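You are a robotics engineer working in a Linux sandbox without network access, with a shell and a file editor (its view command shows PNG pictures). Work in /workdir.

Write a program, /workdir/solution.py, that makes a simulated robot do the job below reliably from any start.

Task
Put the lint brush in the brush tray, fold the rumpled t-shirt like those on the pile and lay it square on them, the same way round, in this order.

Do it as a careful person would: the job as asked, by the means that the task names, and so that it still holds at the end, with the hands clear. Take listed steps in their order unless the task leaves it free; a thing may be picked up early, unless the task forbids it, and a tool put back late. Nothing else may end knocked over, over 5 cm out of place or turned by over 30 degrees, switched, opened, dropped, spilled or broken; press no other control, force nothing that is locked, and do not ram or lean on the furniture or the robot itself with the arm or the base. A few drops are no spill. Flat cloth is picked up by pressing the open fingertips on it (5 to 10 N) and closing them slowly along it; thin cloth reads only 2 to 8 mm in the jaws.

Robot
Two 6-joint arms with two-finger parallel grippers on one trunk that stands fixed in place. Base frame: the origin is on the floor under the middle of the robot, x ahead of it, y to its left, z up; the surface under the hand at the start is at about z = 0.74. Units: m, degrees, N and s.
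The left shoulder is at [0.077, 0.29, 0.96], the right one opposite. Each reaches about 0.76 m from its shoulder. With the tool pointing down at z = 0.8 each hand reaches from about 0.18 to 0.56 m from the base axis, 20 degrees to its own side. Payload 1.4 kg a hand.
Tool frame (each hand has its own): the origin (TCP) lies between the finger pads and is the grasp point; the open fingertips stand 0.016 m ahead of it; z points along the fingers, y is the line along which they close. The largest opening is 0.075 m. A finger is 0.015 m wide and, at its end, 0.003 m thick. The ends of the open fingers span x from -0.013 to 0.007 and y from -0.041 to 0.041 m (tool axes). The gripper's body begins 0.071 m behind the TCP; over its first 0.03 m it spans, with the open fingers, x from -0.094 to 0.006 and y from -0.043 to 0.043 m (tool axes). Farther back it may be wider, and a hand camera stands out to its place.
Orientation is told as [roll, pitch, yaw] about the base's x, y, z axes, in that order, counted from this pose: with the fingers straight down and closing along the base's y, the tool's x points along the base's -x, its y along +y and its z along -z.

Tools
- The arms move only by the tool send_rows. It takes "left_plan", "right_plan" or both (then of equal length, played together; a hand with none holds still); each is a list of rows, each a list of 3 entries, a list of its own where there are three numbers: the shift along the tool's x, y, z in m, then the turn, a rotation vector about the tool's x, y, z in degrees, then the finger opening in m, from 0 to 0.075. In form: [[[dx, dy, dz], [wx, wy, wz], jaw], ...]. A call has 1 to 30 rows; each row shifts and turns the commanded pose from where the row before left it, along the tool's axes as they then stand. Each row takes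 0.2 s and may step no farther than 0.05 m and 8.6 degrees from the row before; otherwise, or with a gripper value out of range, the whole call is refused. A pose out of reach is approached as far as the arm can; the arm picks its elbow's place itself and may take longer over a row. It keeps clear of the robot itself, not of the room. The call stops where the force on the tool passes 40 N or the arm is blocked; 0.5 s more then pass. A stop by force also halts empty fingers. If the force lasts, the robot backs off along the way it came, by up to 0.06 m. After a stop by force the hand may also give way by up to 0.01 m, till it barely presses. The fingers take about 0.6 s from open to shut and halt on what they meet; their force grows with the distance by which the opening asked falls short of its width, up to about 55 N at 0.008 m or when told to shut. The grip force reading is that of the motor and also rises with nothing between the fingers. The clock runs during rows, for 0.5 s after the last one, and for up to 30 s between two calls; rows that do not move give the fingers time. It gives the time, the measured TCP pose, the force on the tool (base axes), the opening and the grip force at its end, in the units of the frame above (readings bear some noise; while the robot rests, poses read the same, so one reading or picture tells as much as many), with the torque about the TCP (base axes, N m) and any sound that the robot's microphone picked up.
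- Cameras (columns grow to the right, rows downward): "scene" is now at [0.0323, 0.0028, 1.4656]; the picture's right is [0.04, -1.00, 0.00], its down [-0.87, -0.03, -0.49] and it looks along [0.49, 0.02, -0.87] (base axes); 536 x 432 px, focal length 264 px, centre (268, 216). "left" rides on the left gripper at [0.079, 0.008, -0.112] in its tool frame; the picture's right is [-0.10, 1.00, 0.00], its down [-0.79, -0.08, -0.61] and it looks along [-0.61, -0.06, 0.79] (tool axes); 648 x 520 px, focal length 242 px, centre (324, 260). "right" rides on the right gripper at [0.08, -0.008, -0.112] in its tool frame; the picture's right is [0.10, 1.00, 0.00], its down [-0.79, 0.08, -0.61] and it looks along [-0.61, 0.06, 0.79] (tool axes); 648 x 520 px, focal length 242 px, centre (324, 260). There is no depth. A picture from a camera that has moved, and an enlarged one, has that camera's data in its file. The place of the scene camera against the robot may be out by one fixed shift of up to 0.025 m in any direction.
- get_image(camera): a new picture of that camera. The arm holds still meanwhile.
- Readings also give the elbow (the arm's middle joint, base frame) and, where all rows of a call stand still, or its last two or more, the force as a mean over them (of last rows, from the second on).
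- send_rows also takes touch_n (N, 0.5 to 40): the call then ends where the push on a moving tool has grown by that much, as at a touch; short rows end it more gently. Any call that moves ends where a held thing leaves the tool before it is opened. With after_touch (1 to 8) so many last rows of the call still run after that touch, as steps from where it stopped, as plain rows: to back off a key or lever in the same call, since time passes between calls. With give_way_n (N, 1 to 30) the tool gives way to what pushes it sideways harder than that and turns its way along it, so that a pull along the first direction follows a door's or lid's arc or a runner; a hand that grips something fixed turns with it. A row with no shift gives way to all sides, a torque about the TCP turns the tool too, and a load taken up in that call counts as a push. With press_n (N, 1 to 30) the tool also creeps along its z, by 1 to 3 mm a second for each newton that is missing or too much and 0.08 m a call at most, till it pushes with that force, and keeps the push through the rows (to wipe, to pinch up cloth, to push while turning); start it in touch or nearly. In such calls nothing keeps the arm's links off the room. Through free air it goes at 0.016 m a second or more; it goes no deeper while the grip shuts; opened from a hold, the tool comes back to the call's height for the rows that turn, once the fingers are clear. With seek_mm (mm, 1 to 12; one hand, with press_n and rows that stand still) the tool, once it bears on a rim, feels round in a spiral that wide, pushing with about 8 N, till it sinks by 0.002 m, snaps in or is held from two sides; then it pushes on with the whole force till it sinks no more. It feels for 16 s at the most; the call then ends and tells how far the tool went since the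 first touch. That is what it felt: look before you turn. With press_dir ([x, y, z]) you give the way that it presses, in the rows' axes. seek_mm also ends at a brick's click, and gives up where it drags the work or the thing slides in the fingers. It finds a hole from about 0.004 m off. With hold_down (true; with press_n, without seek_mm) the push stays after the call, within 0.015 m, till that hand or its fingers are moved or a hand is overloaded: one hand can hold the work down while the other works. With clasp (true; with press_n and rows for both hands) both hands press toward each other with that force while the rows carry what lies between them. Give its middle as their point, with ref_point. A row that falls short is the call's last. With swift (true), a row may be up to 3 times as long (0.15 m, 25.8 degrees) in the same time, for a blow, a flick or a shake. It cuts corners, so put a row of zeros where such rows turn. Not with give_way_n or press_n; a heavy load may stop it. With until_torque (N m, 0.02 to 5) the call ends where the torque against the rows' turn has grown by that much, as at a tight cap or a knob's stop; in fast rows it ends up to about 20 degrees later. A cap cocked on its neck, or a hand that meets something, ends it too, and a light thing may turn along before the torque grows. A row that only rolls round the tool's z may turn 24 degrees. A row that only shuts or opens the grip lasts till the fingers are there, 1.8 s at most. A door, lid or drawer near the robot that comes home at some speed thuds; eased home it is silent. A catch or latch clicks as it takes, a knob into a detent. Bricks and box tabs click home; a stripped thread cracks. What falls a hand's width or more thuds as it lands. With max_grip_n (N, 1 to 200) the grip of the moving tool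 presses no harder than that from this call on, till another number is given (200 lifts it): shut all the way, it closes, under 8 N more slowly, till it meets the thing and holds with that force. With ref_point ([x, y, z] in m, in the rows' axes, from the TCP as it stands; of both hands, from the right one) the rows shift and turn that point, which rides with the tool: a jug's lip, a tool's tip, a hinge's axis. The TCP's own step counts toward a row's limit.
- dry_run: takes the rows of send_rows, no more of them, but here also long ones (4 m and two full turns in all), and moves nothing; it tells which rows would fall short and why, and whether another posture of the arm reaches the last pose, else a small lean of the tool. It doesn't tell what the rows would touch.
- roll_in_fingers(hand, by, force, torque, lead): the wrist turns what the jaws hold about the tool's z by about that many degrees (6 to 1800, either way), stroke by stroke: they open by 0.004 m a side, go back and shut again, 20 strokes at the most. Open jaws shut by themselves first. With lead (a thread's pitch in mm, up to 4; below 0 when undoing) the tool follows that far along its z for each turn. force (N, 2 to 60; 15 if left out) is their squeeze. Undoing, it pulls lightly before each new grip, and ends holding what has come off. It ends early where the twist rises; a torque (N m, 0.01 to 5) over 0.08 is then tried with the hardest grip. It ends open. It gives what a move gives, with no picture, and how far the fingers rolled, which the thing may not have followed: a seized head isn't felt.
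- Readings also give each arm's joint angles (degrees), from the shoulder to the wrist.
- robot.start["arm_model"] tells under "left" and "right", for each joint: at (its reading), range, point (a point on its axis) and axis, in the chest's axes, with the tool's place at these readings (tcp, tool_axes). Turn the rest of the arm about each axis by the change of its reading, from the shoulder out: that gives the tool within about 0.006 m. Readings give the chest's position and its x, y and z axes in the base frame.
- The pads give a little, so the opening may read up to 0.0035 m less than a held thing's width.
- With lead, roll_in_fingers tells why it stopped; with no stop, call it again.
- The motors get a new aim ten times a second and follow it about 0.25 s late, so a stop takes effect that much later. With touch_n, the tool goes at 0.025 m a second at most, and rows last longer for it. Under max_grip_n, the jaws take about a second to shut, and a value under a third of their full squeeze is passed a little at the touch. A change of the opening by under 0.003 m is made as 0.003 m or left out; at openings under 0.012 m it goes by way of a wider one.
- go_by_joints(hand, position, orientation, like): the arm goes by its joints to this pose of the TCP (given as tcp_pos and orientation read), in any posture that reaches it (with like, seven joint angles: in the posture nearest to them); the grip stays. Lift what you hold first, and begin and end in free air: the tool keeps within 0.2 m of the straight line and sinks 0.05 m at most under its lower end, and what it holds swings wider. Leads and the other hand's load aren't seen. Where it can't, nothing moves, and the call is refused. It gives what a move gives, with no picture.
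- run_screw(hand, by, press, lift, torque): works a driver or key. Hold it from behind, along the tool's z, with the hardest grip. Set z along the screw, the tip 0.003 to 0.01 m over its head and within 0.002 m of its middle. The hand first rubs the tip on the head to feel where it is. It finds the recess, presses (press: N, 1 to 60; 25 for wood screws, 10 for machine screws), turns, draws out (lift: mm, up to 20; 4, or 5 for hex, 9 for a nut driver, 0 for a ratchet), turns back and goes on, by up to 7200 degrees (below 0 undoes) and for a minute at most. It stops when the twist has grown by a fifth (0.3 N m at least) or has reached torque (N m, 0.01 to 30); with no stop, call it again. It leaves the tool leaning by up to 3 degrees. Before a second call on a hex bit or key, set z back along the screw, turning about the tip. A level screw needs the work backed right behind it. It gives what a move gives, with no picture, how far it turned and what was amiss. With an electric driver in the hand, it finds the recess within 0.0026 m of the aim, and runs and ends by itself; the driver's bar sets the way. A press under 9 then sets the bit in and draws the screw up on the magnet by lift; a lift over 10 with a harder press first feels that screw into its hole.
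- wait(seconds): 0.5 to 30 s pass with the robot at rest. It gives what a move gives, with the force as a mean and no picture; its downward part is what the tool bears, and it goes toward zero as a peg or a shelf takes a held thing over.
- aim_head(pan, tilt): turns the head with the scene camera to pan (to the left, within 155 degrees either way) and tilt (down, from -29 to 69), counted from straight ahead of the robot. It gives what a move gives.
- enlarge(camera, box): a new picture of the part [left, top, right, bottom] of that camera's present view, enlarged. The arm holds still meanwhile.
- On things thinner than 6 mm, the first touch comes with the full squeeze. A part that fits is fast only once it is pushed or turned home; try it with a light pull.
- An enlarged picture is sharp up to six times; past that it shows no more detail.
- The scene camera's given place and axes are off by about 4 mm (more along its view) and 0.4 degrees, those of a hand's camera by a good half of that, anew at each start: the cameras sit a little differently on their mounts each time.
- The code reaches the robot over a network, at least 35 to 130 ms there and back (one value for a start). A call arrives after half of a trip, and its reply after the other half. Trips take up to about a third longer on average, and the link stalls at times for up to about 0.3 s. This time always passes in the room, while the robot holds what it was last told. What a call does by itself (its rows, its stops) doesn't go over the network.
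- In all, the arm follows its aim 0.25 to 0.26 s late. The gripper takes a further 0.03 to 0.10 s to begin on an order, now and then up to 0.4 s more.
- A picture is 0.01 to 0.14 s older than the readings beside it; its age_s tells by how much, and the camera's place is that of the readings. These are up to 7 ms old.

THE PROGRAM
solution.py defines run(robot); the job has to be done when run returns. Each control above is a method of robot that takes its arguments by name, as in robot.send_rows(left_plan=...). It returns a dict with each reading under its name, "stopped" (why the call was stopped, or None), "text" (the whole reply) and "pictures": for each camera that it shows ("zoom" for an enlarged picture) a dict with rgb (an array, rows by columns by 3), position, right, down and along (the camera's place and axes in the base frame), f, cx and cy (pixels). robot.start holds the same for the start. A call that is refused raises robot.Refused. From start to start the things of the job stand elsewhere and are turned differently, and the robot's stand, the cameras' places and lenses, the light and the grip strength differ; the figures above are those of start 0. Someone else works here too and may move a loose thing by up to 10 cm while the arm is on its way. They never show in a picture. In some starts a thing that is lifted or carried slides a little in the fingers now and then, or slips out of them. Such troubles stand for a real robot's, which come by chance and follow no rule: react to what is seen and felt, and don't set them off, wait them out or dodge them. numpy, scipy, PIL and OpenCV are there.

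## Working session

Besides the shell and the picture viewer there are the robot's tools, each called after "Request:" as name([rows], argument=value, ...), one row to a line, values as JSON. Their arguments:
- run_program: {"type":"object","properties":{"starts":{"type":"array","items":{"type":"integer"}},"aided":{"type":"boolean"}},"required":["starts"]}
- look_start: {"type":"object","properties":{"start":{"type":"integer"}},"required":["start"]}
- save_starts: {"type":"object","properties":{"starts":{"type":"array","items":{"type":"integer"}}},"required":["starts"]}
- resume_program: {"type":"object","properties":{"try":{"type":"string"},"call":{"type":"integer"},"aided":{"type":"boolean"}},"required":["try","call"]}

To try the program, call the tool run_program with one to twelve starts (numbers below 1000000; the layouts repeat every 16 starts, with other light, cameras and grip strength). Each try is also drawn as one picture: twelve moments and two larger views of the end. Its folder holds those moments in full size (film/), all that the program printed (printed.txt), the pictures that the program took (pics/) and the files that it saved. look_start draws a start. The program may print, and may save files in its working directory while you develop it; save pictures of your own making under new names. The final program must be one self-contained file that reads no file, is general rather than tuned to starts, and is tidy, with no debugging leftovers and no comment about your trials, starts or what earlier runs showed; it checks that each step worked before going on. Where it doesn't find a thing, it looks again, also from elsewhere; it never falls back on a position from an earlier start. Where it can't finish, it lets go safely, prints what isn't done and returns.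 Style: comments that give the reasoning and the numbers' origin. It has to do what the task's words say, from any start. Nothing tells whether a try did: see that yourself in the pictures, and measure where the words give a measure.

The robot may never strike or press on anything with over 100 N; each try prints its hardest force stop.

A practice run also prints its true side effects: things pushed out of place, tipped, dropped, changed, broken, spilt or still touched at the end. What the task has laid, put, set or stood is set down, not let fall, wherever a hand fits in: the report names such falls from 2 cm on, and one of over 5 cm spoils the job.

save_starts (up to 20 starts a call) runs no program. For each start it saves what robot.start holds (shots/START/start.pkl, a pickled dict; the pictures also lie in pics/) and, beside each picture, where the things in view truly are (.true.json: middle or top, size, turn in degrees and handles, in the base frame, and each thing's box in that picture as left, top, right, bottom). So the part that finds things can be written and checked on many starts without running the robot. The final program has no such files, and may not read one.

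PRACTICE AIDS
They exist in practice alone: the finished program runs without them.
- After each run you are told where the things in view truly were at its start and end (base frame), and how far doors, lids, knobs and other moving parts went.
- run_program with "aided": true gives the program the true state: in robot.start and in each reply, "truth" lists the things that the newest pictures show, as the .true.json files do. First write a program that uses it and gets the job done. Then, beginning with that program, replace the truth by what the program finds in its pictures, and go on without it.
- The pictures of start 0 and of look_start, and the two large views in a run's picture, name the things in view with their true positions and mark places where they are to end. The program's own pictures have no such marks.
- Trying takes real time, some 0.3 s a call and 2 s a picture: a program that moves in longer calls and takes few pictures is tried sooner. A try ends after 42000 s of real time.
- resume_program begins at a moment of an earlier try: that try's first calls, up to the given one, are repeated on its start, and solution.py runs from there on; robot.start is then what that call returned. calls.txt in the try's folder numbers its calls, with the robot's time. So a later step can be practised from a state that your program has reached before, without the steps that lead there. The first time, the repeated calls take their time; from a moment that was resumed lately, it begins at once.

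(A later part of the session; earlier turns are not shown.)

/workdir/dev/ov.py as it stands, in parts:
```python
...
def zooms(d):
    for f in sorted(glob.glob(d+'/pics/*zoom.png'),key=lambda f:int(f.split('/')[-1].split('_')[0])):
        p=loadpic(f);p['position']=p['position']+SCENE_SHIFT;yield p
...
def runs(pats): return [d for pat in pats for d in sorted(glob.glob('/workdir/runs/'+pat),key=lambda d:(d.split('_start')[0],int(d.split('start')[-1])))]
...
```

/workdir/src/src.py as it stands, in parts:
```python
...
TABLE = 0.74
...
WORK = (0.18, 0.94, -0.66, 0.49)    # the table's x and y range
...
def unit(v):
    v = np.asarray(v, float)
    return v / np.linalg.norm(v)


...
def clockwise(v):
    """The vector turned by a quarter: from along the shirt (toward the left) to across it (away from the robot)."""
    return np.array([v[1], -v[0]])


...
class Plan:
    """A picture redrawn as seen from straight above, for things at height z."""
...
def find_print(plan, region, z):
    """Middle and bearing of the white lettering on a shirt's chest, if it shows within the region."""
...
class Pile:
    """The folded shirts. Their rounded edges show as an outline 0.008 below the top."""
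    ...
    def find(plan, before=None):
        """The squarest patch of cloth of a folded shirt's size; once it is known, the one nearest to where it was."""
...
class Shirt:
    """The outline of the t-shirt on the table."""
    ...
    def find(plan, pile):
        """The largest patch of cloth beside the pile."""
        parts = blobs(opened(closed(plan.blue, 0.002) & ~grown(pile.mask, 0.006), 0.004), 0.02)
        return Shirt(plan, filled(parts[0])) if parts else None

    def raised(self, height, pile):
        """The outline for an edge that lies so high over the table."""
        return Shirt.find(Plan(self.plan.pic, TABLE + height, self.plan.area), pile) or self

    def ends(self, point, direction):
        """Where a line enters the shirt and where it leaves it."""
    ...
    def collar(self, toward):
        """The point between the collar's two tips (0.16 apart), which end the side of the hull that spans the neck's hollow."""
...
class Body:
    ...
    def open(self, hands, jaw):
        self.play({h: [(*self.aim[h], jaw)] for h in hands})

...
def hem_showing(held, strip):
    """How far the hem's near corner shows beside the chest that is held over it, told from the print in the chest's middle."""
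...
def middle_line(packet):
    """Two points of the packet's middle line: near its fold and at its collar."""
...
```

View /workdir/view/a.png

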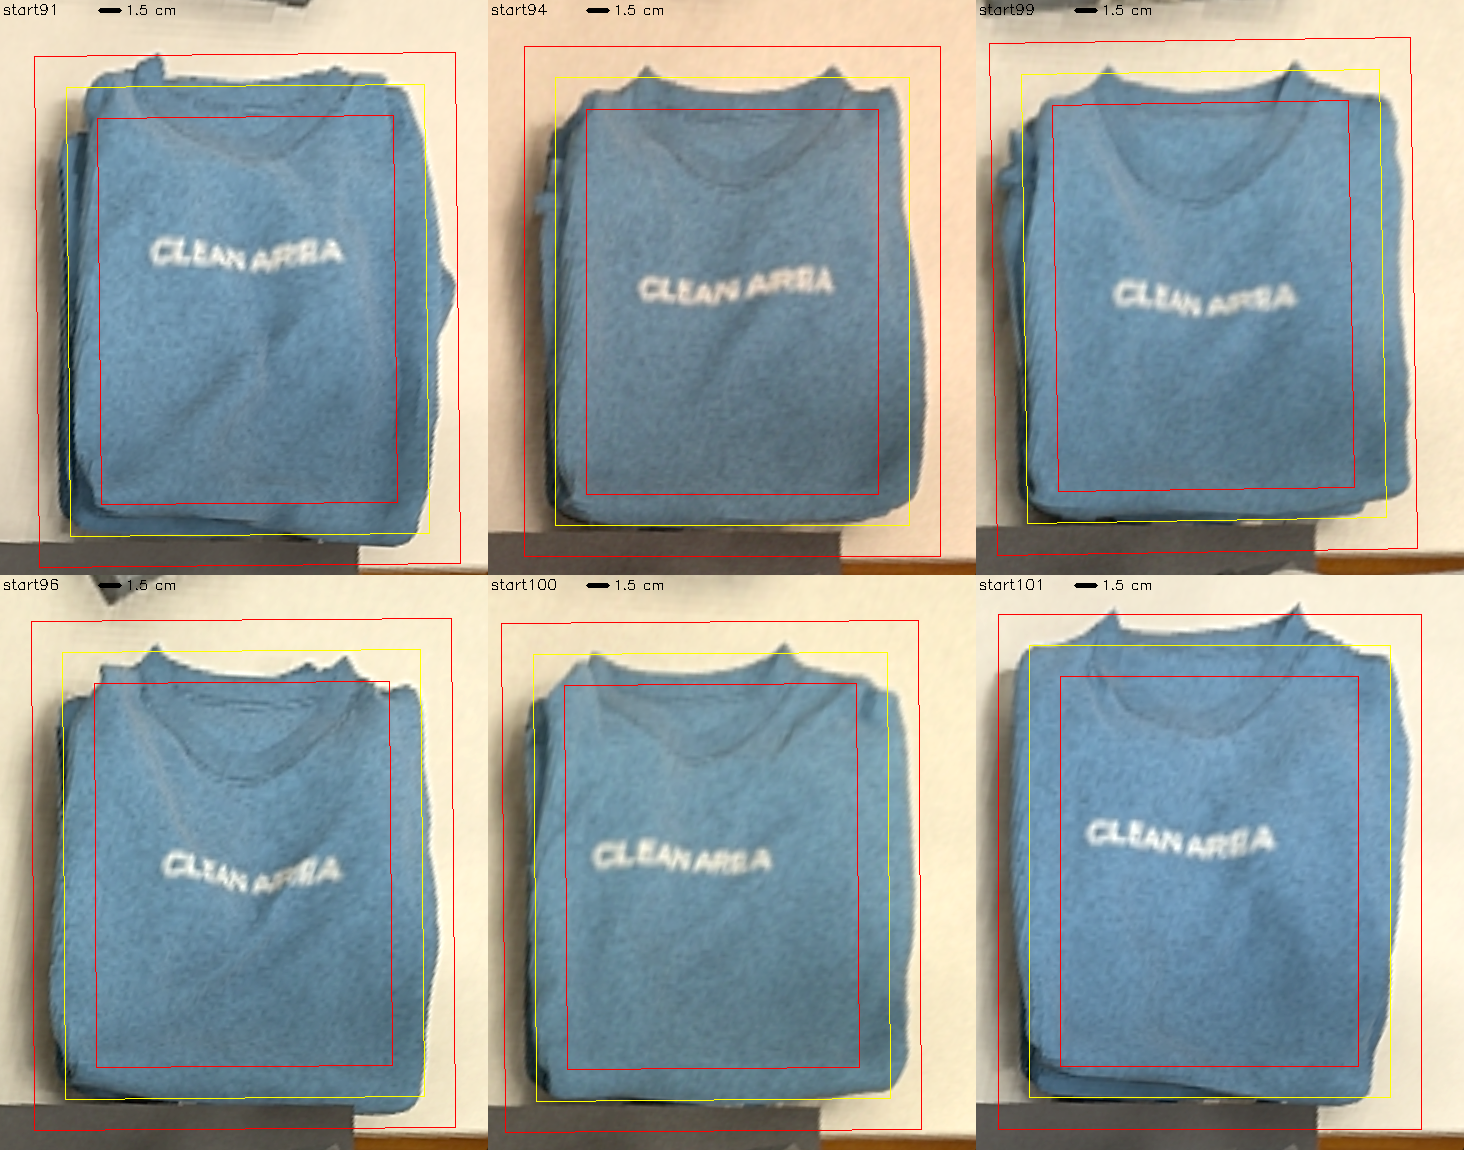

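View /workdir/runs/082_start99/film.png

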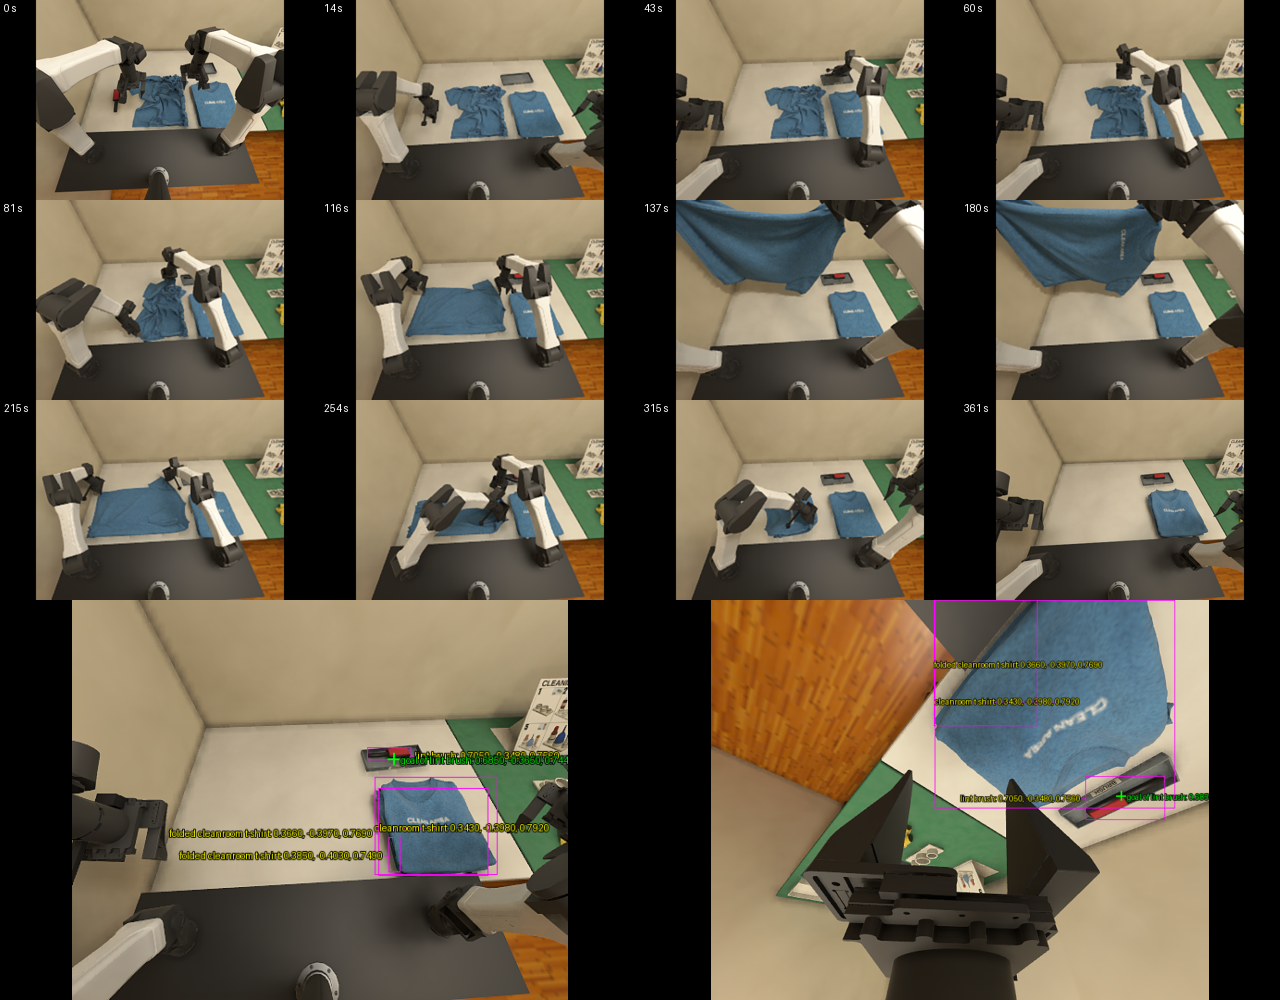

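```bash
cd /workdir/dev; cat k10.py; sed -i 's/+0.016/+0.018/; s/+.016/+.018/' k10.py; python3 k10.py '080*' '082*' 2>&1 | cut -c1-200
```

```text
import sys
from ov import *
class B:
    def __init__(s,p): s.p=p
    def look(s,area): return Plan(s.p,TABLE+.005,area)
for d in runs(sys.argv[1:]):
    Z=list(zooms(d));pile=Pile.find(Plan(Z[0],.745,WORK))
    pl=Plan(Z[-4],.745,WORK);pile=Pile.find(pl,pile) or pile
    packet=Shirt.find(pl,pile).raised(.012,pile)
    fold,tail=middle_line(packet);axis=unit(tail-fold)
    shape=(packet.edge-tail)@np.c_[axis,-clockwise(axis)];shape[:,0]-=shape[:,0].max()
    L=np.ptp(packet.edge@axis)
    a=tail_astray(B(Z[-3]),pile,shape,[.203,.098],28)
    b=tail_astray(B(Z[-2]),pile,shape,[L/2+.016,0])
    c=tail_astray(B(Z[-1]),pile,shape,[L/2,0])
    now=Pile.find(Plan(Z[-1],.745,WORK),pile)
    w=find_print(now.plan,now.mask,PILE_TOP+.025);w0=find_print(packet.plan,packet.mask,TABLE+.025)
    # fold edge's skew in the packet
    ac=clockwise(axis);e=[packet.ends(fold+s*ac,axis)[0]@axis for s in (-.1,.1)]
    print(d[-7:],'wide',a.round(3),'last',b.round(3),'end',c.round(3),'print tilt %.1f -> %.1f'%(wrap(w0[1]-bearing(ac),180),wrap(w[1]-90,180)),'fold skew %.3f'%(e[1]-e[0]),'pile y %.3f'%pile.middle[1])
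start84 wide [ 0.012 -0.006] last [ 0.008 -0.015] end [ 0.    -0.012] print tilt 0.3 -> 2.9 fold skew 0.009 pile y -0.395
start85 wide [ 0.032 -0.024] last [ 0.004 -0.027] end [ 0.008 -0.012] print tilt -3.3 -> 1.9 fold skew -0.006 pile y -0.399
start86 wide [0.    0.024] last [ 0.008 -0.018] end [ 0.012 -0.009] print tilt -0.0 -> 3.7 fold skew -0.004 pile y -0.403
start87 wide [ 0.    -0.009] last [0.    0.009] end [ 0.008 -0.018] print tilt -3.1 -> -0.0 fold skew -0.010 pile y -0.405
start88 wide [ 0.032 -0.006] last [ 0.004 -0.024] end [ 0.004 -0.006] print tilt -5.0 -> -0.2 fold skew -0.009 pile y -0.383
start89 wide [ 0.024 -0.003] last [0.004 0.   ] end [ 0.008 -0.018] print tilt -1.0 -> -2.5 fold skew 0.007 pile y -0.408
start90 wide [-0.004  0.   ] last [0.004 0.015] end [ 0.    -0.012] print tilt 0.3 -> 6.8 fold skew -0.008 pile y -0.388
start91 wide [0.008 0.009] last [-0.008  0.018] end [0.012 0.006] print tilt -4.8 -> -0.2 fold skew -0.023 pile y -0.408
start92 wide [0.028 0.009] last [ 0.004 -0.033] end [ 0.012 -0.012] print tilt -1.9 -> -2.2 fold skew -0.004 pile y -0.387
start93 wide [-0.004  0.012] last [ 0.008 -0.012] end [ 0.012 -0.015] print tilt -1.9 -> 5.4 fold skew -0.003 pile y -0.390
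start94 wide [ 0.008 -0.003] last [ 0.008 -0.012] end [ 0.008 -0.012] print tilt -1.7 -> 4.6 fold skew 0.001 pile y -0.406
start95 wide [0.    0.003] last [-0.004  0.018] end [ 0.012 -0.012] print tilt -3.3 -> 0.8 fold skew -0.008 pile y -0.395
start96 wide [ 0.016 -0.009] last [0.008 0.012] end [-0.004 -0.018] print tilt -4.0 -> -2.2 fold skew -0.013 pile y -0.404
start97 wide [ 0.004 -0.015] last [ 0.    -0.006] end [ 0.012 -0.006] print tilt -4.8 -> -2.5 fold skew -0.019 pile y -0.386
start98 wide [0.008 0.012] last [ 0.004 -0.018] end [ 0.008 -0.021] print tilt -2.0 -> 0.4 fold skew -0.007 pile y -0.408
start99 wide [ 0.016 -0.024] last [ 0.008 -0.012] end [ 0.004 -0.012] print tilt -2.9 -> -1.3 fold skew -0.002 pile y -0.392
tart100 wide [ 0.016 -0.015] last [ 0.008 -0.015] end [ 0.004 -0.009] print tilt -1.1 -> -3.2 fold skew -0.008 pile y -0.389
tart101 wide [ 0.024 -0.003] last [-0.004 -0.024] end [ 0.02  -0.015] print tilt -5.2 -> -3.7 fold skew -0.014 pile y -0.397
```

```bash
cd /workdir/dev; cat > k23.py <<'EOF'
from ov import *
import re
ims=[]
for d in runs(sys.argv[1:]):
    Z=list(zooms(d));pile=Pile.find(Plan(Z[0],.745,WORK))
    st,held=(Shirt.find(Plan(Z[i],.745,WORK),pile) for i in(-7,-5))
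    en=[int(l.split()[0]) for l in open(d+'/calls.txt') if 'enlarge' in l]
    packet=Shirt.find(Plan(Z[-4],.745,WORK),pile).raised(.012,pile)
    f,t=middle_line(packet);a=unit(t-f);ac=clockwise(a);up=packet.edge@a;w=find_print(packet.plan,packet.mask,TABLE+.025)[0];col=packet.collar(a)
    us=up.max()-np.array([.05,.07,.09,.11,.13,.16,.2,.26,.32])
    e=np.array([[(p-f)@ac for p in packet.ends(u*a,ac)] for u in us])*1000
    print(d[-3:],'shows %3d'%(1000*hem_showing(held,st)),'calls',en[-4]-en[-5],'near',(-e[:,0]).round().astype(int),'far',e[:,1].round().astype(int),'print %3d'%(1000*(w-f)@ac),'collar',None if col is None else round(1000*(col-f)@ac))
EOF
python3 k23.py '075*' '076*' '080*' '082*'
```

```text
t72 shows  13 calls 8 near [148 146 144 144 144 140 138 140 139] far [132 134 136 144 145 144 146 145 145] print   5 collar 6
t73 shows  -5 calls 4 near [128 134 137 139 138 139 138 139 138] far [128 132 131 131 131 133 140 145 142] print  -8 collar 1
t74 shows   0 calls 4 near [123 127 125 131 148 147 145 147 148] far [133 135 139 141 143 146 154 153 153] print -13 collar -5
t75 shows  -2 calls 4 near [125 132 136 139 138 140 136 138 136] far [126 131 130 133 133 136 141 143 140] print  -6 collar 2
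t76 shows  10 calls 8 near [119 128 133 136 136 138 140 142 144] far [146 143 147 144 145 145 148 150 144] print  -7 collar -9
t77 shows  -9 calls 4 near [134 137 139 140 142 142 142 143 139] far [134 138 141 143 142 144 147 147 147] print -12 collar None
t78 shows  -4 calls 4 near [129 131 132 132 133 131 132 132 133] far [120 126 125 127 131 134 139 137 140] print   0 collar 3
t79 shows  10 calls 8 near [135 143 151 145 135 132 134 138 138] far [135 141 143 147 147 146 148 146 144] print   1 collar 2
t80 shows  11 calls 8 near [129 139 142 140 140 141 142 142 141] far [127 133 139 141 137 133 141 147 148] print   0 collar 2
t81 shows -13 calls 4 near [140 145 149 151 152 149 147 144 143] far [142 144 146 160 161 160 156 153 148] print  -8 collar 0
t82 shows  25 calls 8 near [127 127 145 146 142 146 148 149 147] far [132 136 141 145 148 151 156 155 155] print  -9 collar -4
t83 shows  26 calls 8 near [128 129 138 145 140 140 141 142 142] far [137 139 146 145 144 146 148 148 148] print  -6 collar -6
t84 shows   5 calls 4 near [141 144 147 154 155 157 155 151 144] far [139 142 143 139 140 140 146 153 153] print  -3 collar 2
t85 shows -13 calls 4 near [126 130 134 134 133 134 133 137 140] far [125 132 134 136 133 136 141 144 144] print -13 collar -1
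t86 shows  -4 calls 4 near [144 144 145 147 148 150 147 144 146] far [136 141 145 150 154 164 163 157 153] print  -4 collar 2
t87 shows   0 calls 4 near [120 128 133 135 136 138 135 135 138] far [127 132 134 137 140 141 145 142 144] print  -2 collar -1
t88 shows   0 calls 4 near [121 124 135 140 140 139 139 139 138] far [128 131 138 141 144 144 144 143 145] print -13 collar -3
t89 shows   9 calls 4 near [136 136 152 153 153 154 154 151 149] far [152 153 149 147 145 142 149 155 156] print  -7 collar -7
t90 shows   8 calls 4 near [125 136 139 140 143 142 140 139 139] far [135 140 143 148 151 151 149 140 147] print   0 collar -3
t91 shows -18 calls 4 near [113 118 123 126 130 132 136 140 142] far [121 124 129 132 139 169 160 153 148] print -10 collar -5
t92 shows  14 calls 9 near [130 127 141 140 134 138 140 140 141] far [124 131 141 143 146 145 144 145 147] print   0 collar -3
t93 shows   2 calls 4 near [130 135 139 140 141 143 144 143 145] far [132 136 137 140 143 147 150 150 150] print  -2 collar 0
t94 shows   9 calls 4 near [127 128 140 145 145 144 145 142 139] far [128 129 131 131 134 137 142 145 146] print  -2 collar 0
t95 shows  -9 calls 4 near [126 131 134 137 136 135 136 141 140] far [130 133 134 134 133 138 142 145 148] print  -5 collar -1
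t96 shows  23 calls 8 near [124 129 131 131 134 137 138 141 140] far [131 132 128 134 137 140 143 146 145] print   1 collar -2
t97 shows -15 calls 4 near [125 128 131 132 131 133 135 138 137] far [135 135 138 141 140 139 142 143 144] print  -7 collar -4
t98 shows  -7 calls 4 near [129 125 123 132 128 129 131 136 140] far [142 143 146 149 151 152 147 143 144] print -27 collar -9
t99 shows  23 calls 9 near [128 144 145 148 148 150 151 151 151] far [146 143 151 154 153 154 154 155 159] print  -6 collar -4
100 shows  13 calls 8 near [115 130 142 143 144 144 144 146 147] far [147 150 153 155 158 160 160 156 151] print -24 collar -13
101 shows -28 calls 4 near [143 145 149 153 153 150 147 143 139] far [136 144 144 148 154 152 148 142 145] print -25 collar 2
```

```bash
cd /workdir; ls; ls -la solution.py src/; cmp solution.py src/final_082.py && echo same; wc -l solution.py; ls -d */ | head -30
```

```text
dev
pics
runs
shots
solution.py
src
start0
view
-rw-r--r-- 1 agent agent 79918 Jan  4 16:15 solution.py

src/:
total 408
drwxr-xr-x 2 agent agent  4096 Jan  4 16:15 .
drwxr-xr-x 9 agent agent  4096 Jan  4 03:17 ..
-rw-r--r-- 1 agent agent   920 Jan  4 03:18 build.py
-rw-r--r-- 1 agent agent 77753 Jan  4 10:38 final_073.py
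-rw-r--r-- 1 agent agent 78480 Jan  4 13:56 final_076.py
-rw-r--r-- 1 agent agent 79246 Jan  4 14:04 final_080.py
-rw-r--r-- 1 agent agent 79918 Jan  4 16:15 final_082.py
-rw-r--r-- 1 agent agent 81546 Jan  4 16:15 src.py
same
1481 solution.py
dev/
pics/
runs/
shots/
src/
start0/
view/
```

```bash
cd /workdir; ls runs | tail -15; ls runs/082*101* | head -30; cat dev/k9.py; cat dev/k22.py
```

```text
080_start88
080_start89
081_start86
082_start100
082_start101
082_start90
082_start91
082_start92
082_start93
082_start94
082_start95
082_start96
082_start97
082_start98
082_start99
calls.txt
film
film.png
pics
printed.txt
solution.py
import sys
from ov import *
S=[];P=[];F=[]
for d in runs(sys.argv[1:]):
    Z=list(zooms(d));pile=Pile.find(Plan(Z[0],.745,WORK))
    st=Shirt.find(Plan(Z[-7],.745,WORK),pile)
    near,axis=st.long_side(False);ac=clockwise(axis);up=st.edge@axis
    s=[np.ptp(np.array(st.ends(u*axis,ac))@ac) for u in np.linspace(up.max()-.03,up.min()+.07,7)]
    packet=Shirt.find(Plan(Z[-4],.745,WORK),pile).raised(.014,pile)
    fold,tail=middle_line(packet);axis=unit(tail-fold);ac=clockwise(axis);up=packet.edge@axis
    p=[np.ptp(np.array(packet.ends(u*axis,ac))@ac) for u in np.linspace(up.max()-.06,up.min()+.04,6)]
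    S.append(s);P.append(p)
    print(d[-11:],'strip',(np.array(s)*1000).round().astype(int),'packet',(np.array(p)*1000).round().astype(int),'box %.3f %.3f full %.2f'%(packet.length,packet.width,fullness(packet.plan,packet.mask)),'pile %.3f %.3f'%(pile.length,pile.width))
print(np.mean(S,0).round(3),np.mean(P,0).round(3))
from ov import *
ims=[]
for d in runs(sys.argv[1:]):
    Z=list(zooms(d));pile=Pile.find(Plan(Z[0],.745,WORK))
    im=show(Z[-1],.79,(.15,.61,-.6,-.21),.0008,pile)
    cv2.putText(im,d.split('_')[-1],(2,14),0,.5,(0,0,0));cv2.line(im,(100,10),(100+round(.015/.0008),10),(0,0,0),3);cv2.putText(im,'1.5 cm',(125,14),0,.45,(0,0,0));ims.append(im)
cv2.imwrite('/workdir/view/a.png',np.vstack([np.hstack(ims[:3]),np.hstack(ims[3:])]))
```

```bash
cd /workdir; grep -n "def stack" -A 110 solution.py
```

```text
1386:def stack(body, packet, pile):
1387-    """Tow the packet by the corners of its fold. Its loose ends trail and keep their order, as they would not in the air."""
1388-    fold, tail = middle_line(packet)
1389-    axis = unit(tail - fold)
1390-    shape = (packet.edge - tail) @ np.c_[axis, -clockwise(axis)]
1391-    shape[:, 0] -= shape[:, 0].max()
1392-    at_pile = error_at_pile(body, packet.plan, pile)
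1393-    pair = Pair(body, packet, pile, axis, deep=0.023, thick=0.025, least=0.003, gathered=0.008)
1394-    # Where the hands' middle has to end for the packet's middle to lie on that of the pile. The fold, held up
1395-    # in the jaws, rolls out by 0.012 toward the robot when it is let go.
1396-    up, aside = (packet.edge - pair.middle) @ axis, (pair.middle - fold) @ clockwise(axis)
1397-    end = pile.middle - (up.min() + up.max()) / 2 * X + [0.012, 0.005]
1398-    square = wrap(pile.yaw, 180) - 90
1399-
1400-    def go(stops, step, exact=False):
1401-        """stops: x and y from the end, height, bearing from left hand to right, each hand's yaw, lean and its bearing."""
1402-        pair.move([(end + [x, y] + aside * heading(turn), z, turn, 0, *both) for x, y, z, turn, *both in stops], step, exact)
1403-
1404-    # Cloth can't push, so in the turn the packet follows the right hand like a trailer 0.27 long. The way swings out
1405-    # as far as such a trailer needs to end straight without ever backing, which would crease it. It runs 0.09 over
1406-    # the pile, so that the packet climbs the edge and doesn't push it. The left hand lies low under the right arm.
1407-    # A collar that starts farther out has less of a turn to make, and needs that much less of a swing.
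1408-    swing = 0.066 - np.clip(0.7 * (tail[0] - pile.middle[0]), -0.008, 0.012)
1409-    go([(*(pair.middle - end + [0.035, -0.045]), 0.83, 0, (-55, 48, -100), (55, 8, 0)),
1410-        (0.255, 0.19, 0.845, 0, (-55, 48, -85), (55, 18, 5)),
1411-        (0.258, 0.11, 0.855, -3, (-55, 54, -75), (52, 18, 0))], 0.03)
1412-    # An error along the left arm is mostly one of the wrist's pitch. As the hand lies over, half of it turns into height.
1413-    pair.error["left"] -= (pair.error["left"][1] - body.offset()[1]) * at(Y, 1) / 2
1414-    pair.error["right"] = (pair.error["right"] + at_pile) / 2
1415-    go([(0.243, 0.025, 0.862, -17, (-63, 64, -70), (38, 16, -10)),
1416-        (0.205, 0.037 - swing, 0.87, -35, (-73, 69, -73), (20, 12, -20)),
1417-        (0.158, 0.004 - swing, 0.878, -53, (-85, 69, -78), (2, 8, -30))], 0.03)
1418-    pair.error["right"] = at_pile
1419-    go([(0.122, -swing, 0.88, -66, (-95, 65, -83), (-10, 4, -35))], 0.022)
1420-    # Here, at the widest, the collar should have 0.098 left to swing. The way is widened by what it lags behind that.
1421-    wider = np.clip(tail_astray(body, pile, shape, [0.203, 0.098], 28)[1], -0.018, 0.02)
1422-    go([(0.087, -0.05 - wider, 0.88, -80, (-109, 54 + 250 * wider, -91), (-22, 0, 0))], 0.022)
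1423-    go([(0.055, -0.012 - wider / 2, 0.868, square + 1, (-128, 43, -110), (-32, 0, 0)),
1424-        (0.028, 0, 0.82, square, (-134, 42, -130), (-32, 0, 0))], 0.015, exact=True)
1425-    # 0.028 short of the end the collar still sticks out past the pile, and tells how far there is left to go.
1426-    # Pulling one corner ahead of the other swings it to the middle; then the other hand takes up its slack.
1427-    astray = tail_astray(body, pile, shape, [np.ptp(up) / 2 + 0.018, -0.003])
1428-    end[0] -= np.clip(astray[0], -0.006, 0.018)
1429-    ahead = np.clip(-1.1 * astray[1] / TOW, -0.11, 0.11) * pair.span / 2
1430-    pulls = [np.array([-ahead, ahead])]
1431-    if abs(ahead) > 0.005:
1432-        pulls.append(np.minimum(pulls[0], 0))
1433-    # Down to x = 0.195 both hands clear the platform: the left one leans away from it, the right one is past its end.
1434-    least = 0.195 - end[0] - np.array([pair.error["left"][0] + pair.skew / 2, at_pile[0] - pair.skew / 2])
1435-    for pull in pulls:
1436-        left, right = np.maximum(pull, least)
1437-        turn = square + np.degrees((right - left) / pair.span)
1438-        go([((left + right) / 2, 0, 0.812, turn, (-136, 45, -140), (-32, 0, 0))], 0.012, exact=True)
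1439-    body.nudge({h: -0.016 * UP for h in HANDS}, 0.013)
1440-    body.release({"left": 0.02 * heading(100), "right": 0.02 * heading(-125)})
1441-    body.go({"left": (np.array([0.3, -0.08, 0.95]), attitude(-80), None),
1442-             "right": (np.array([0.25, -0.54, 0.96]), attitude(-30), None)})
1443-    body.park()
1444-
1445-
1446-def check_stack(body, packet, pile):
1447-    """The shirt must lie within 0.025 of the pile's edges. Inside them it shows no outline, so its print tells its place."""
1448-    now = body.search("a square pile", lambda plan: Pile.find(plan, pile))
1449-    # Seen at a slant, an edge may lie at any height from the old rim to the new one; the loose chest is higher still.
1450-    edge = outline(now.plan, now.mask)
1451-    over = np.min([pile.beyond(now.plan.lift(edge, z)) for z in (Pile.RIM, PILE_TOP + 0.02)], axis=0).max()
1452-    words = find_print(now.plan, now.mask, PILE_TOP + 0.025)
1453-    if not words or Shirt.find(now.plan, now):
1454-        raise Trouble("the t-shirt doesn't lie on the pile with its chest up")
1455-    fold, tail = middle_line(packet)
1456-    axis = unit(tail - fold)
1457-    up = (packet.edge - fold) @ axis
1458-    to_print = find_print(packet.plan, packet.mask, TABLE + 0.025)[0] - fold - (up.min() + up.max()) / 2 * axis
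1459-    off = np.abs(words[0] - to_print @ np.c_[axis, -clockwise(axis)] - pile.middle).max()
1460-    measures = f"it passes the pile's edges by {100 * max(over, 0):.1f} cm and its middle is {100 * off:.1f} cm off"
1461-    if max(over, off) > 0.025:
1462-        raise Trouble("the t-shirt doesn't lie square: " + measures)
1463-    print(f"The t-shirt lies on the pile: {measures}.")
1464-
1465-
1466-def run(robot):
1467-    body, pile = Body(robot), None
1468-    to_do = ["put the brush in its tray", "fold the t-shirt", "lay it square on the pile"]
1469-    try:
1470-        body.face_table()
1471-        body.park()
1472-        stow_brush(body)
1473-        to_do.pop(0)
1474-        packet, pile = fold_shirt(body)
1475-        to_do.pop(0)
1476-        stack(body, packet, pile)
1477-        check_stack(body, packet, pile)
1478-    # An outline without the expected parts shows as an empty selection of points, hence ValueError.
1479-    except (Trouble, ValueError, robot.Refused) as trouble:
1480-        body.give_up_hold(pile)
1481-        print(f"Stopped: {trouble}. Not done: {'; '.join(to_do)}.")
```

```bash
cd /workdir; for d in runs/080* runs/082_start9? runs/082_start10?; do echo "$d: $(tail -3 $d/printed.txt | tr '\n' '|')"; done; cd dev; cat ov.py; python3 k22.py '082_start9[6-9]' '082_start10?'
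```

```text
runs/080_start84: The t-shirt lies on the pile: it passes the pile's edges by 1.6 cm and its middle is 0.9 cm off.|
runs/080_start85: Trying again: stopped in row 3 (right hand): the held thing left the tool; the commanded pose is now the measured one.|The t-shirt lies on the pile: it passes the pile's edges by 0.3 cm and its middle is 0.5 cm off.|
runs/080_start86: The t-shirt lies on the pile: it passes the pile's edges by 0.9 cm and its middle is 0.5 cm off.|
runs/080_start87: The t-shirt lies on the pile: it passes the pile's edges by 0.1 cm and its middle is 0.4 cm off.|
runs/080_start88: The t-shirt lies on the pile: it passes the pile's edges by 0.5 cm and its middle is 0.6 cm off.|
runs/080_start89: The t-shirt lies on the pile: it passes the pile's edges by 0.8 cm and its middle is 0.3 cm off.|
runs/082_start90: The t-shirt lies on the pile: it passes the pile's edges by 0.3 cm and its middle is 1.0 cm off.|
runs/082_start91: Trying again: the fingers don't hold the brush's handle.|The t-shirt lies on the pile: it passes the pile's edges by 1.4 cm and its middle is 0.9 cm off.|
runs/082_start92: The t-shirt lies on the pile: it passes the pile's edges by 0.4 cm and its middle is 0.6 cm off.|
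runs/082_start93: The t-shirt lies on the pile: it passes the pile's edges by 0.5 cm and its middle is 0.1 cm off.|
runs/082_start94: The t-shirt lies on the pile: it passes the pile's edges by 1.2 cm and its middle is 0.5 cm off.|
runs/082_start95: The t-shirt lies on the pile: it passes the pile's edges by 1.1 cm and its middle is 0.2 cm off.|
runs/082_start96: The t-shirt lies on the pile: it passes the pile's edges by 0.9 cm and its middle is 0.5 cm off.|
runs/082_start97: The t-shirt lies on the pile: it passes the pile's edges by 0.9 cm and its middle is 0.4 cm off.|
runs/082_start98: The t-shirt lies on the pile: it passes the pile's edges by 0.9 cm and its middle is 0.5 cm off.|
runs/082_start99: The t-shirt lies on the pile: it passes the pile's edges by 1.2 cm and its middle is 0.4 cm off.|
runs/082_start100: The t-shirt lies on the pile: it passes the pile's edges by 1.1 cm and its middle is 0.7 cm off.|
runs/082_start101: The t-shirt lies on the pile: it passes the pile's edges by 1.6 cm and its middle is 0.6 cm off.|
"""ov.py pattern... : per run a column: last lay, strip, packet, end (with the pile's box); needs no log"""
import sys,glob
from top import loadpic
from sol import *
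def zooms(d):
    for f in sorted(glob.glob(d+'/pics/*zoom.png'),key=lambda f:int(f.split('/')[-1].split('_')[0])):
        p=loadpic(f);p['position']=p['position']+SCENE_SHIFT;yield p
def show(p,z,area,res,pile=None):
    Plan.CELL=res;pl=Plan(p,z,area);im=pl.rgb[...,::-1]/255.;im=np.clip(255*(im/np.percentile(im,99))**.85,0,255).astype(np.uint8).copy()
    if pile:
        a,b=heading(pile.yaw),heading(pile.yaw+90)
        for m,c in((0,(0,255,255)),(.025,(0,0,255)),(-.025,(0,0,255))):
            q=np.array([pl.cell(pile.middle+s*(pile.length/2+m)*a+t*(pile.width/2+m)*b)[::-1] for s,t in((1,1),(1,-1),(-1,-1),(-1,1))])
            cv2.polylines(im,[np.round(q).astype(np.int32)],True,c,1)
    Plan.CELL=.002;return im
def runs(pats): return [d for pat in pats for d in sorted(glob.glob('/workdir/runs/'+pat),key=lambda d:(d.split('_start')[0],int(d.split('start')[-1])))]
if __name__=='__main__':
    cols=[];W=256
    for d in runs(sys.argv[1:]):
        Z=list(zooms(d));pile=Pile.find(Plan(Z[0],.745,WORK));r=.76/W
        ims=[show(Z[-9],.745,(.19,.76,-.27,.49),r),show(Z[-7],.745,(.19,.58,-.27,.49),r),show(Z[-4],.752,(.19,.59,-.23,.27),.5/W),show(Z[-1],.79,(.14,.6,-.6,-.2),.4/W,pile)]
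        cv2.putText(ims[0],d.split('/')[-1],(2,12),0,.45,(0,0,0),1);cols.append(np.vstack(ims))
    cv2.imwrite('/workdir/view/a.png',np.hstack(cols))
```

View /workdir/view/a.png

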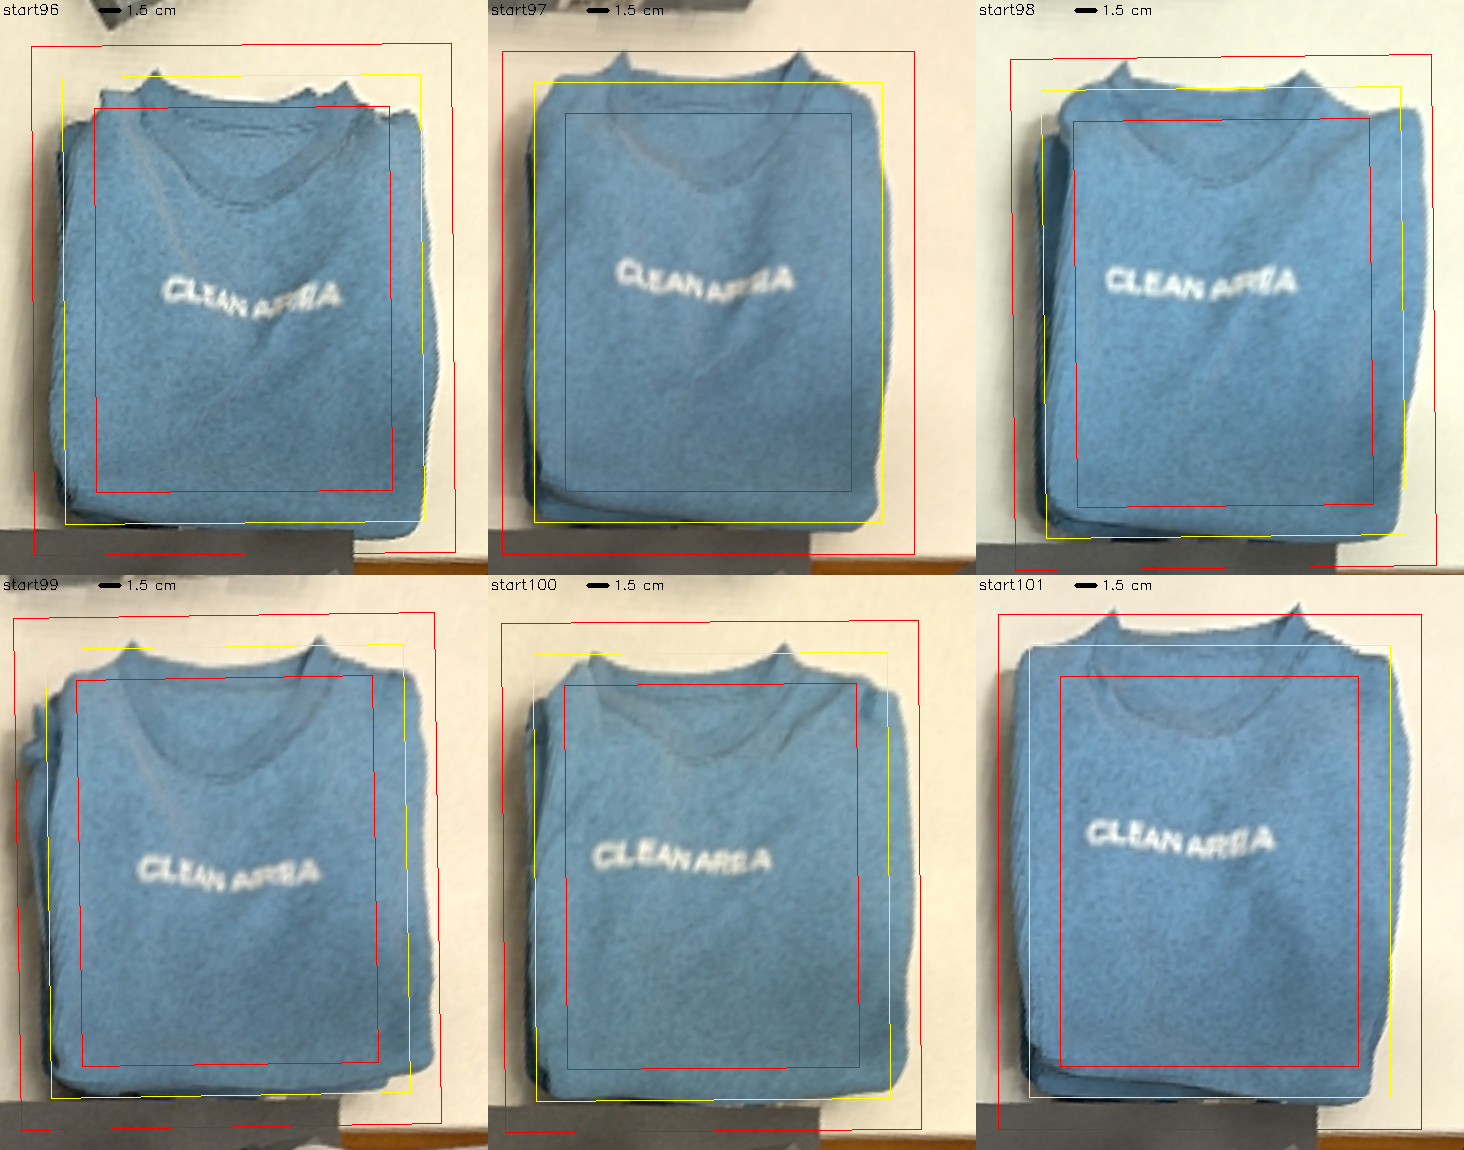

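```bash
cd /workdir; grep -n "def tail_astray" -A 32 solution.py; ls -t dev | head -8; for f in $(ls -t dev/*.py | head -3); do echo "== $f"; cat $f; done
```

```text
1352:def tail_astray(body, pile, shape, due, turned=0):
1353-    """How far the packet's collar end lies from where it is due (from the pile's middle). shape: its outline from that point.
1354-
1355-    Cloth on cloth shows no edge. So the outline is fitted to cover what sticks out past the pile, and no bare table.
1356-    """
1357-    x, y = pile.middle
1358-    pic = body.look((x - 0.066, x + 0.434, y - 0.22, y + 0.5)).pic
1359-    # While the packet is still turned, its raised part covers the right half of the pile.
1360-    plan = Plan(pic, PILE_TOP + 0.003, (x + 0.054, x + 0.274, y - (0.01 if turned else 0.22), y + 0.28))
1361-    x, y = plan.xy[..., 0] - x, plan.xy[..., 1] - y
1362-    free = plan.seen & ((x > 0.134) | (x > 0.074) & (y < -0.09))    # not hidden by the arms
1363-    bare = free & ~plan.blue & (plan.light > 0.3)
1364-    packet = free & plan.blue & ~grown(plan.drawn(pile.seen_in(plan)), 0.004)
1365-    votes = (bare.astype(np.float32) - packet) * Plan.CELL ** 2
1366-
1367-    def misfit(shift):
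1368-        turn = turned + np.degrees(shift @ heading(turned + 90) / TOW)
1369-        covered = plan.drawn(pile.middle + due + shift + shape @ np.array([heading(turn), heading(turn + 90)]))
1370-        return votes[covered].sum() + 0.08 * shift @ shift
1371-
1372-    return min(np.mgrid[-0.032:0.033:0.004, -0.06:0.061:0.003].reshape(2, -1).T, key=misfit)
1373-
1374-
1375-def middle_line(packet):
1376-    """Two points of the packet's middle line: near its fold and at its collar."""
1377-    axis = unit(packet.long_side(False)[1] + packet.long_side(True)[1])
1378-    up, across = packet.edge @ axis, clockwise(axis)
1379-    fold, tail = (np.mean([packet.ends(s * axis, across) for s in part], axis=(0, 1))
1380-                  for part in (up.min() + np.linspace(0.04, 0.1, 7), up.max() - np.linspace(0.055, 0.085, 7)))
1381-    collar = packet.collar(axis)
1382-    # The fold is the thicker end, so it looks 0.003 too far away.
1383-    return fold - 0.003 * across, tail if collar is None else (tail + collar) / 2
1384-
k23.py
k10.py
k22.py
sol.py
k21.py
k18.py
k20.py
k19.py
== dev/k23.py
from ov import *
import re
ims=[]
for d in runs(sys.argv[1:]):
    Z=list(zooms(d));pile=Pile.find(Plan(Z[0],.745,WORK))
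    st,held=(Shirt.find(Plan(Z[i],.745,WORK),pile) for i in(-7,-5))
    en=[int(l.split()[0]) for l in open(d+'/calls.txt') if 'enlarge' in l]
    packet=Shirt.find(Plan(Z[-4],.745,WORK),pile).raised(.012,pile)
    f,t=middle_line(packet);a=unit(t-f);ac=clockwise(a);up=packet.edge@a;w=find_print(packet.plan,packet.mask,TABLE+.025)[0];col=packet.collar(a)
    us=up.max()-np.array([.05,.07,.09,.11,.13,.16,.2,.26,.32])
    e=np.array([[(p-f)@ac for p in packet.ends(u*a,ac)] for u in us])*1000
    print(d[-3:],'shows %3d'%(1000*hem_showing(held,st)),'calls',en[-4]-en[-5],'near',(-e[:,0]).round().astype(int),'far',e[:,1].round().astype(int),'print %3d'%(1000*(w-f)@ac),'collar',None if col is None else round(1000*(col-f)@ac))
== dev/k10.py
import sys
from ov import *
class B:
    def __init__(s,p): s.p=p
    def look(s,area): return Plan(s.p,TABLE+.005,area)
for d in runs(sys.argv[1:]):
    Z=list(zooms(d));pile=Pile.find(Plan(Z[0],.745,WORK))
    pl=Plan(Z[-4],.745,WORK);pile=Pile.find(pl,pile) or pile
    packet=Shirt.find(pl,pile).raised(.012,pile)
    fold,tail=middle_line(packet);axis=unit(tail-fold)
    shape=(packet.edge-tail)@np.c_[axis,-clockwise(axis)];shape[:,0]-=shape[:,0].max()
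    L=np.ptp(packet.edge@axis)
    a=tail_astray(B(Z[-3]),pile,shape,[.203,.098],28)
    b=tail_astray(B(Z[-2]),pile,shape,[L/2+.018,0])
    c=tail_astray(B(Z[-1]),pile,shape,[L/2,0])
    now=Pile.find(Plan(Z[-1],.745,WORK),pile)
    w=find_print(now.plan,now.mask,PILE_TOP+.025);w0=find_print(packet.plan,packet.mask,TABLE+.025)
    # fold edge's skew in the packet
    ac=clockwise(axis);e=[packet.ends(fold+s*ac,axis)[0]@axis for s in (-.1,.1)]
    print(d[-7:],'wide',a.round(3),'last',b.round(3),'end',c.round(3),'print tilt %.1f -> %.1f'%(wrap(w0[1]-bearing(ac),180),wrap(w[1]-90,180)),'fold skew %.3f'%(e[1]-e[0]),'pile y %.3f'%pile.middle[1])
== dev/k22.py
from ov import *
ims=[]
for d in runs(sys.argv[1:]):
    Z=list(zooms(d));pile=Pile.find(Plan(Z[0],.745,WORK))
    im=show(Z[-1],.79,(.15,.61,-.6,-.21),.0008,pile)
    cv2.putText(im,d.split('_')[-1],(2,14),0,.5,(0,0,0));cv2.line(im,(100,10),(100+round(.015/.0008),10),(0,0,0),3);cv2.putText(im,'1.5 cm',(125,14),0,.45,(0,0,0));ims.append(im)
cv2.imwrite('/workdir/view/a.png',np.vstack([np.hstack(ims[:3]),np.hstack(ims[3:])]))
```

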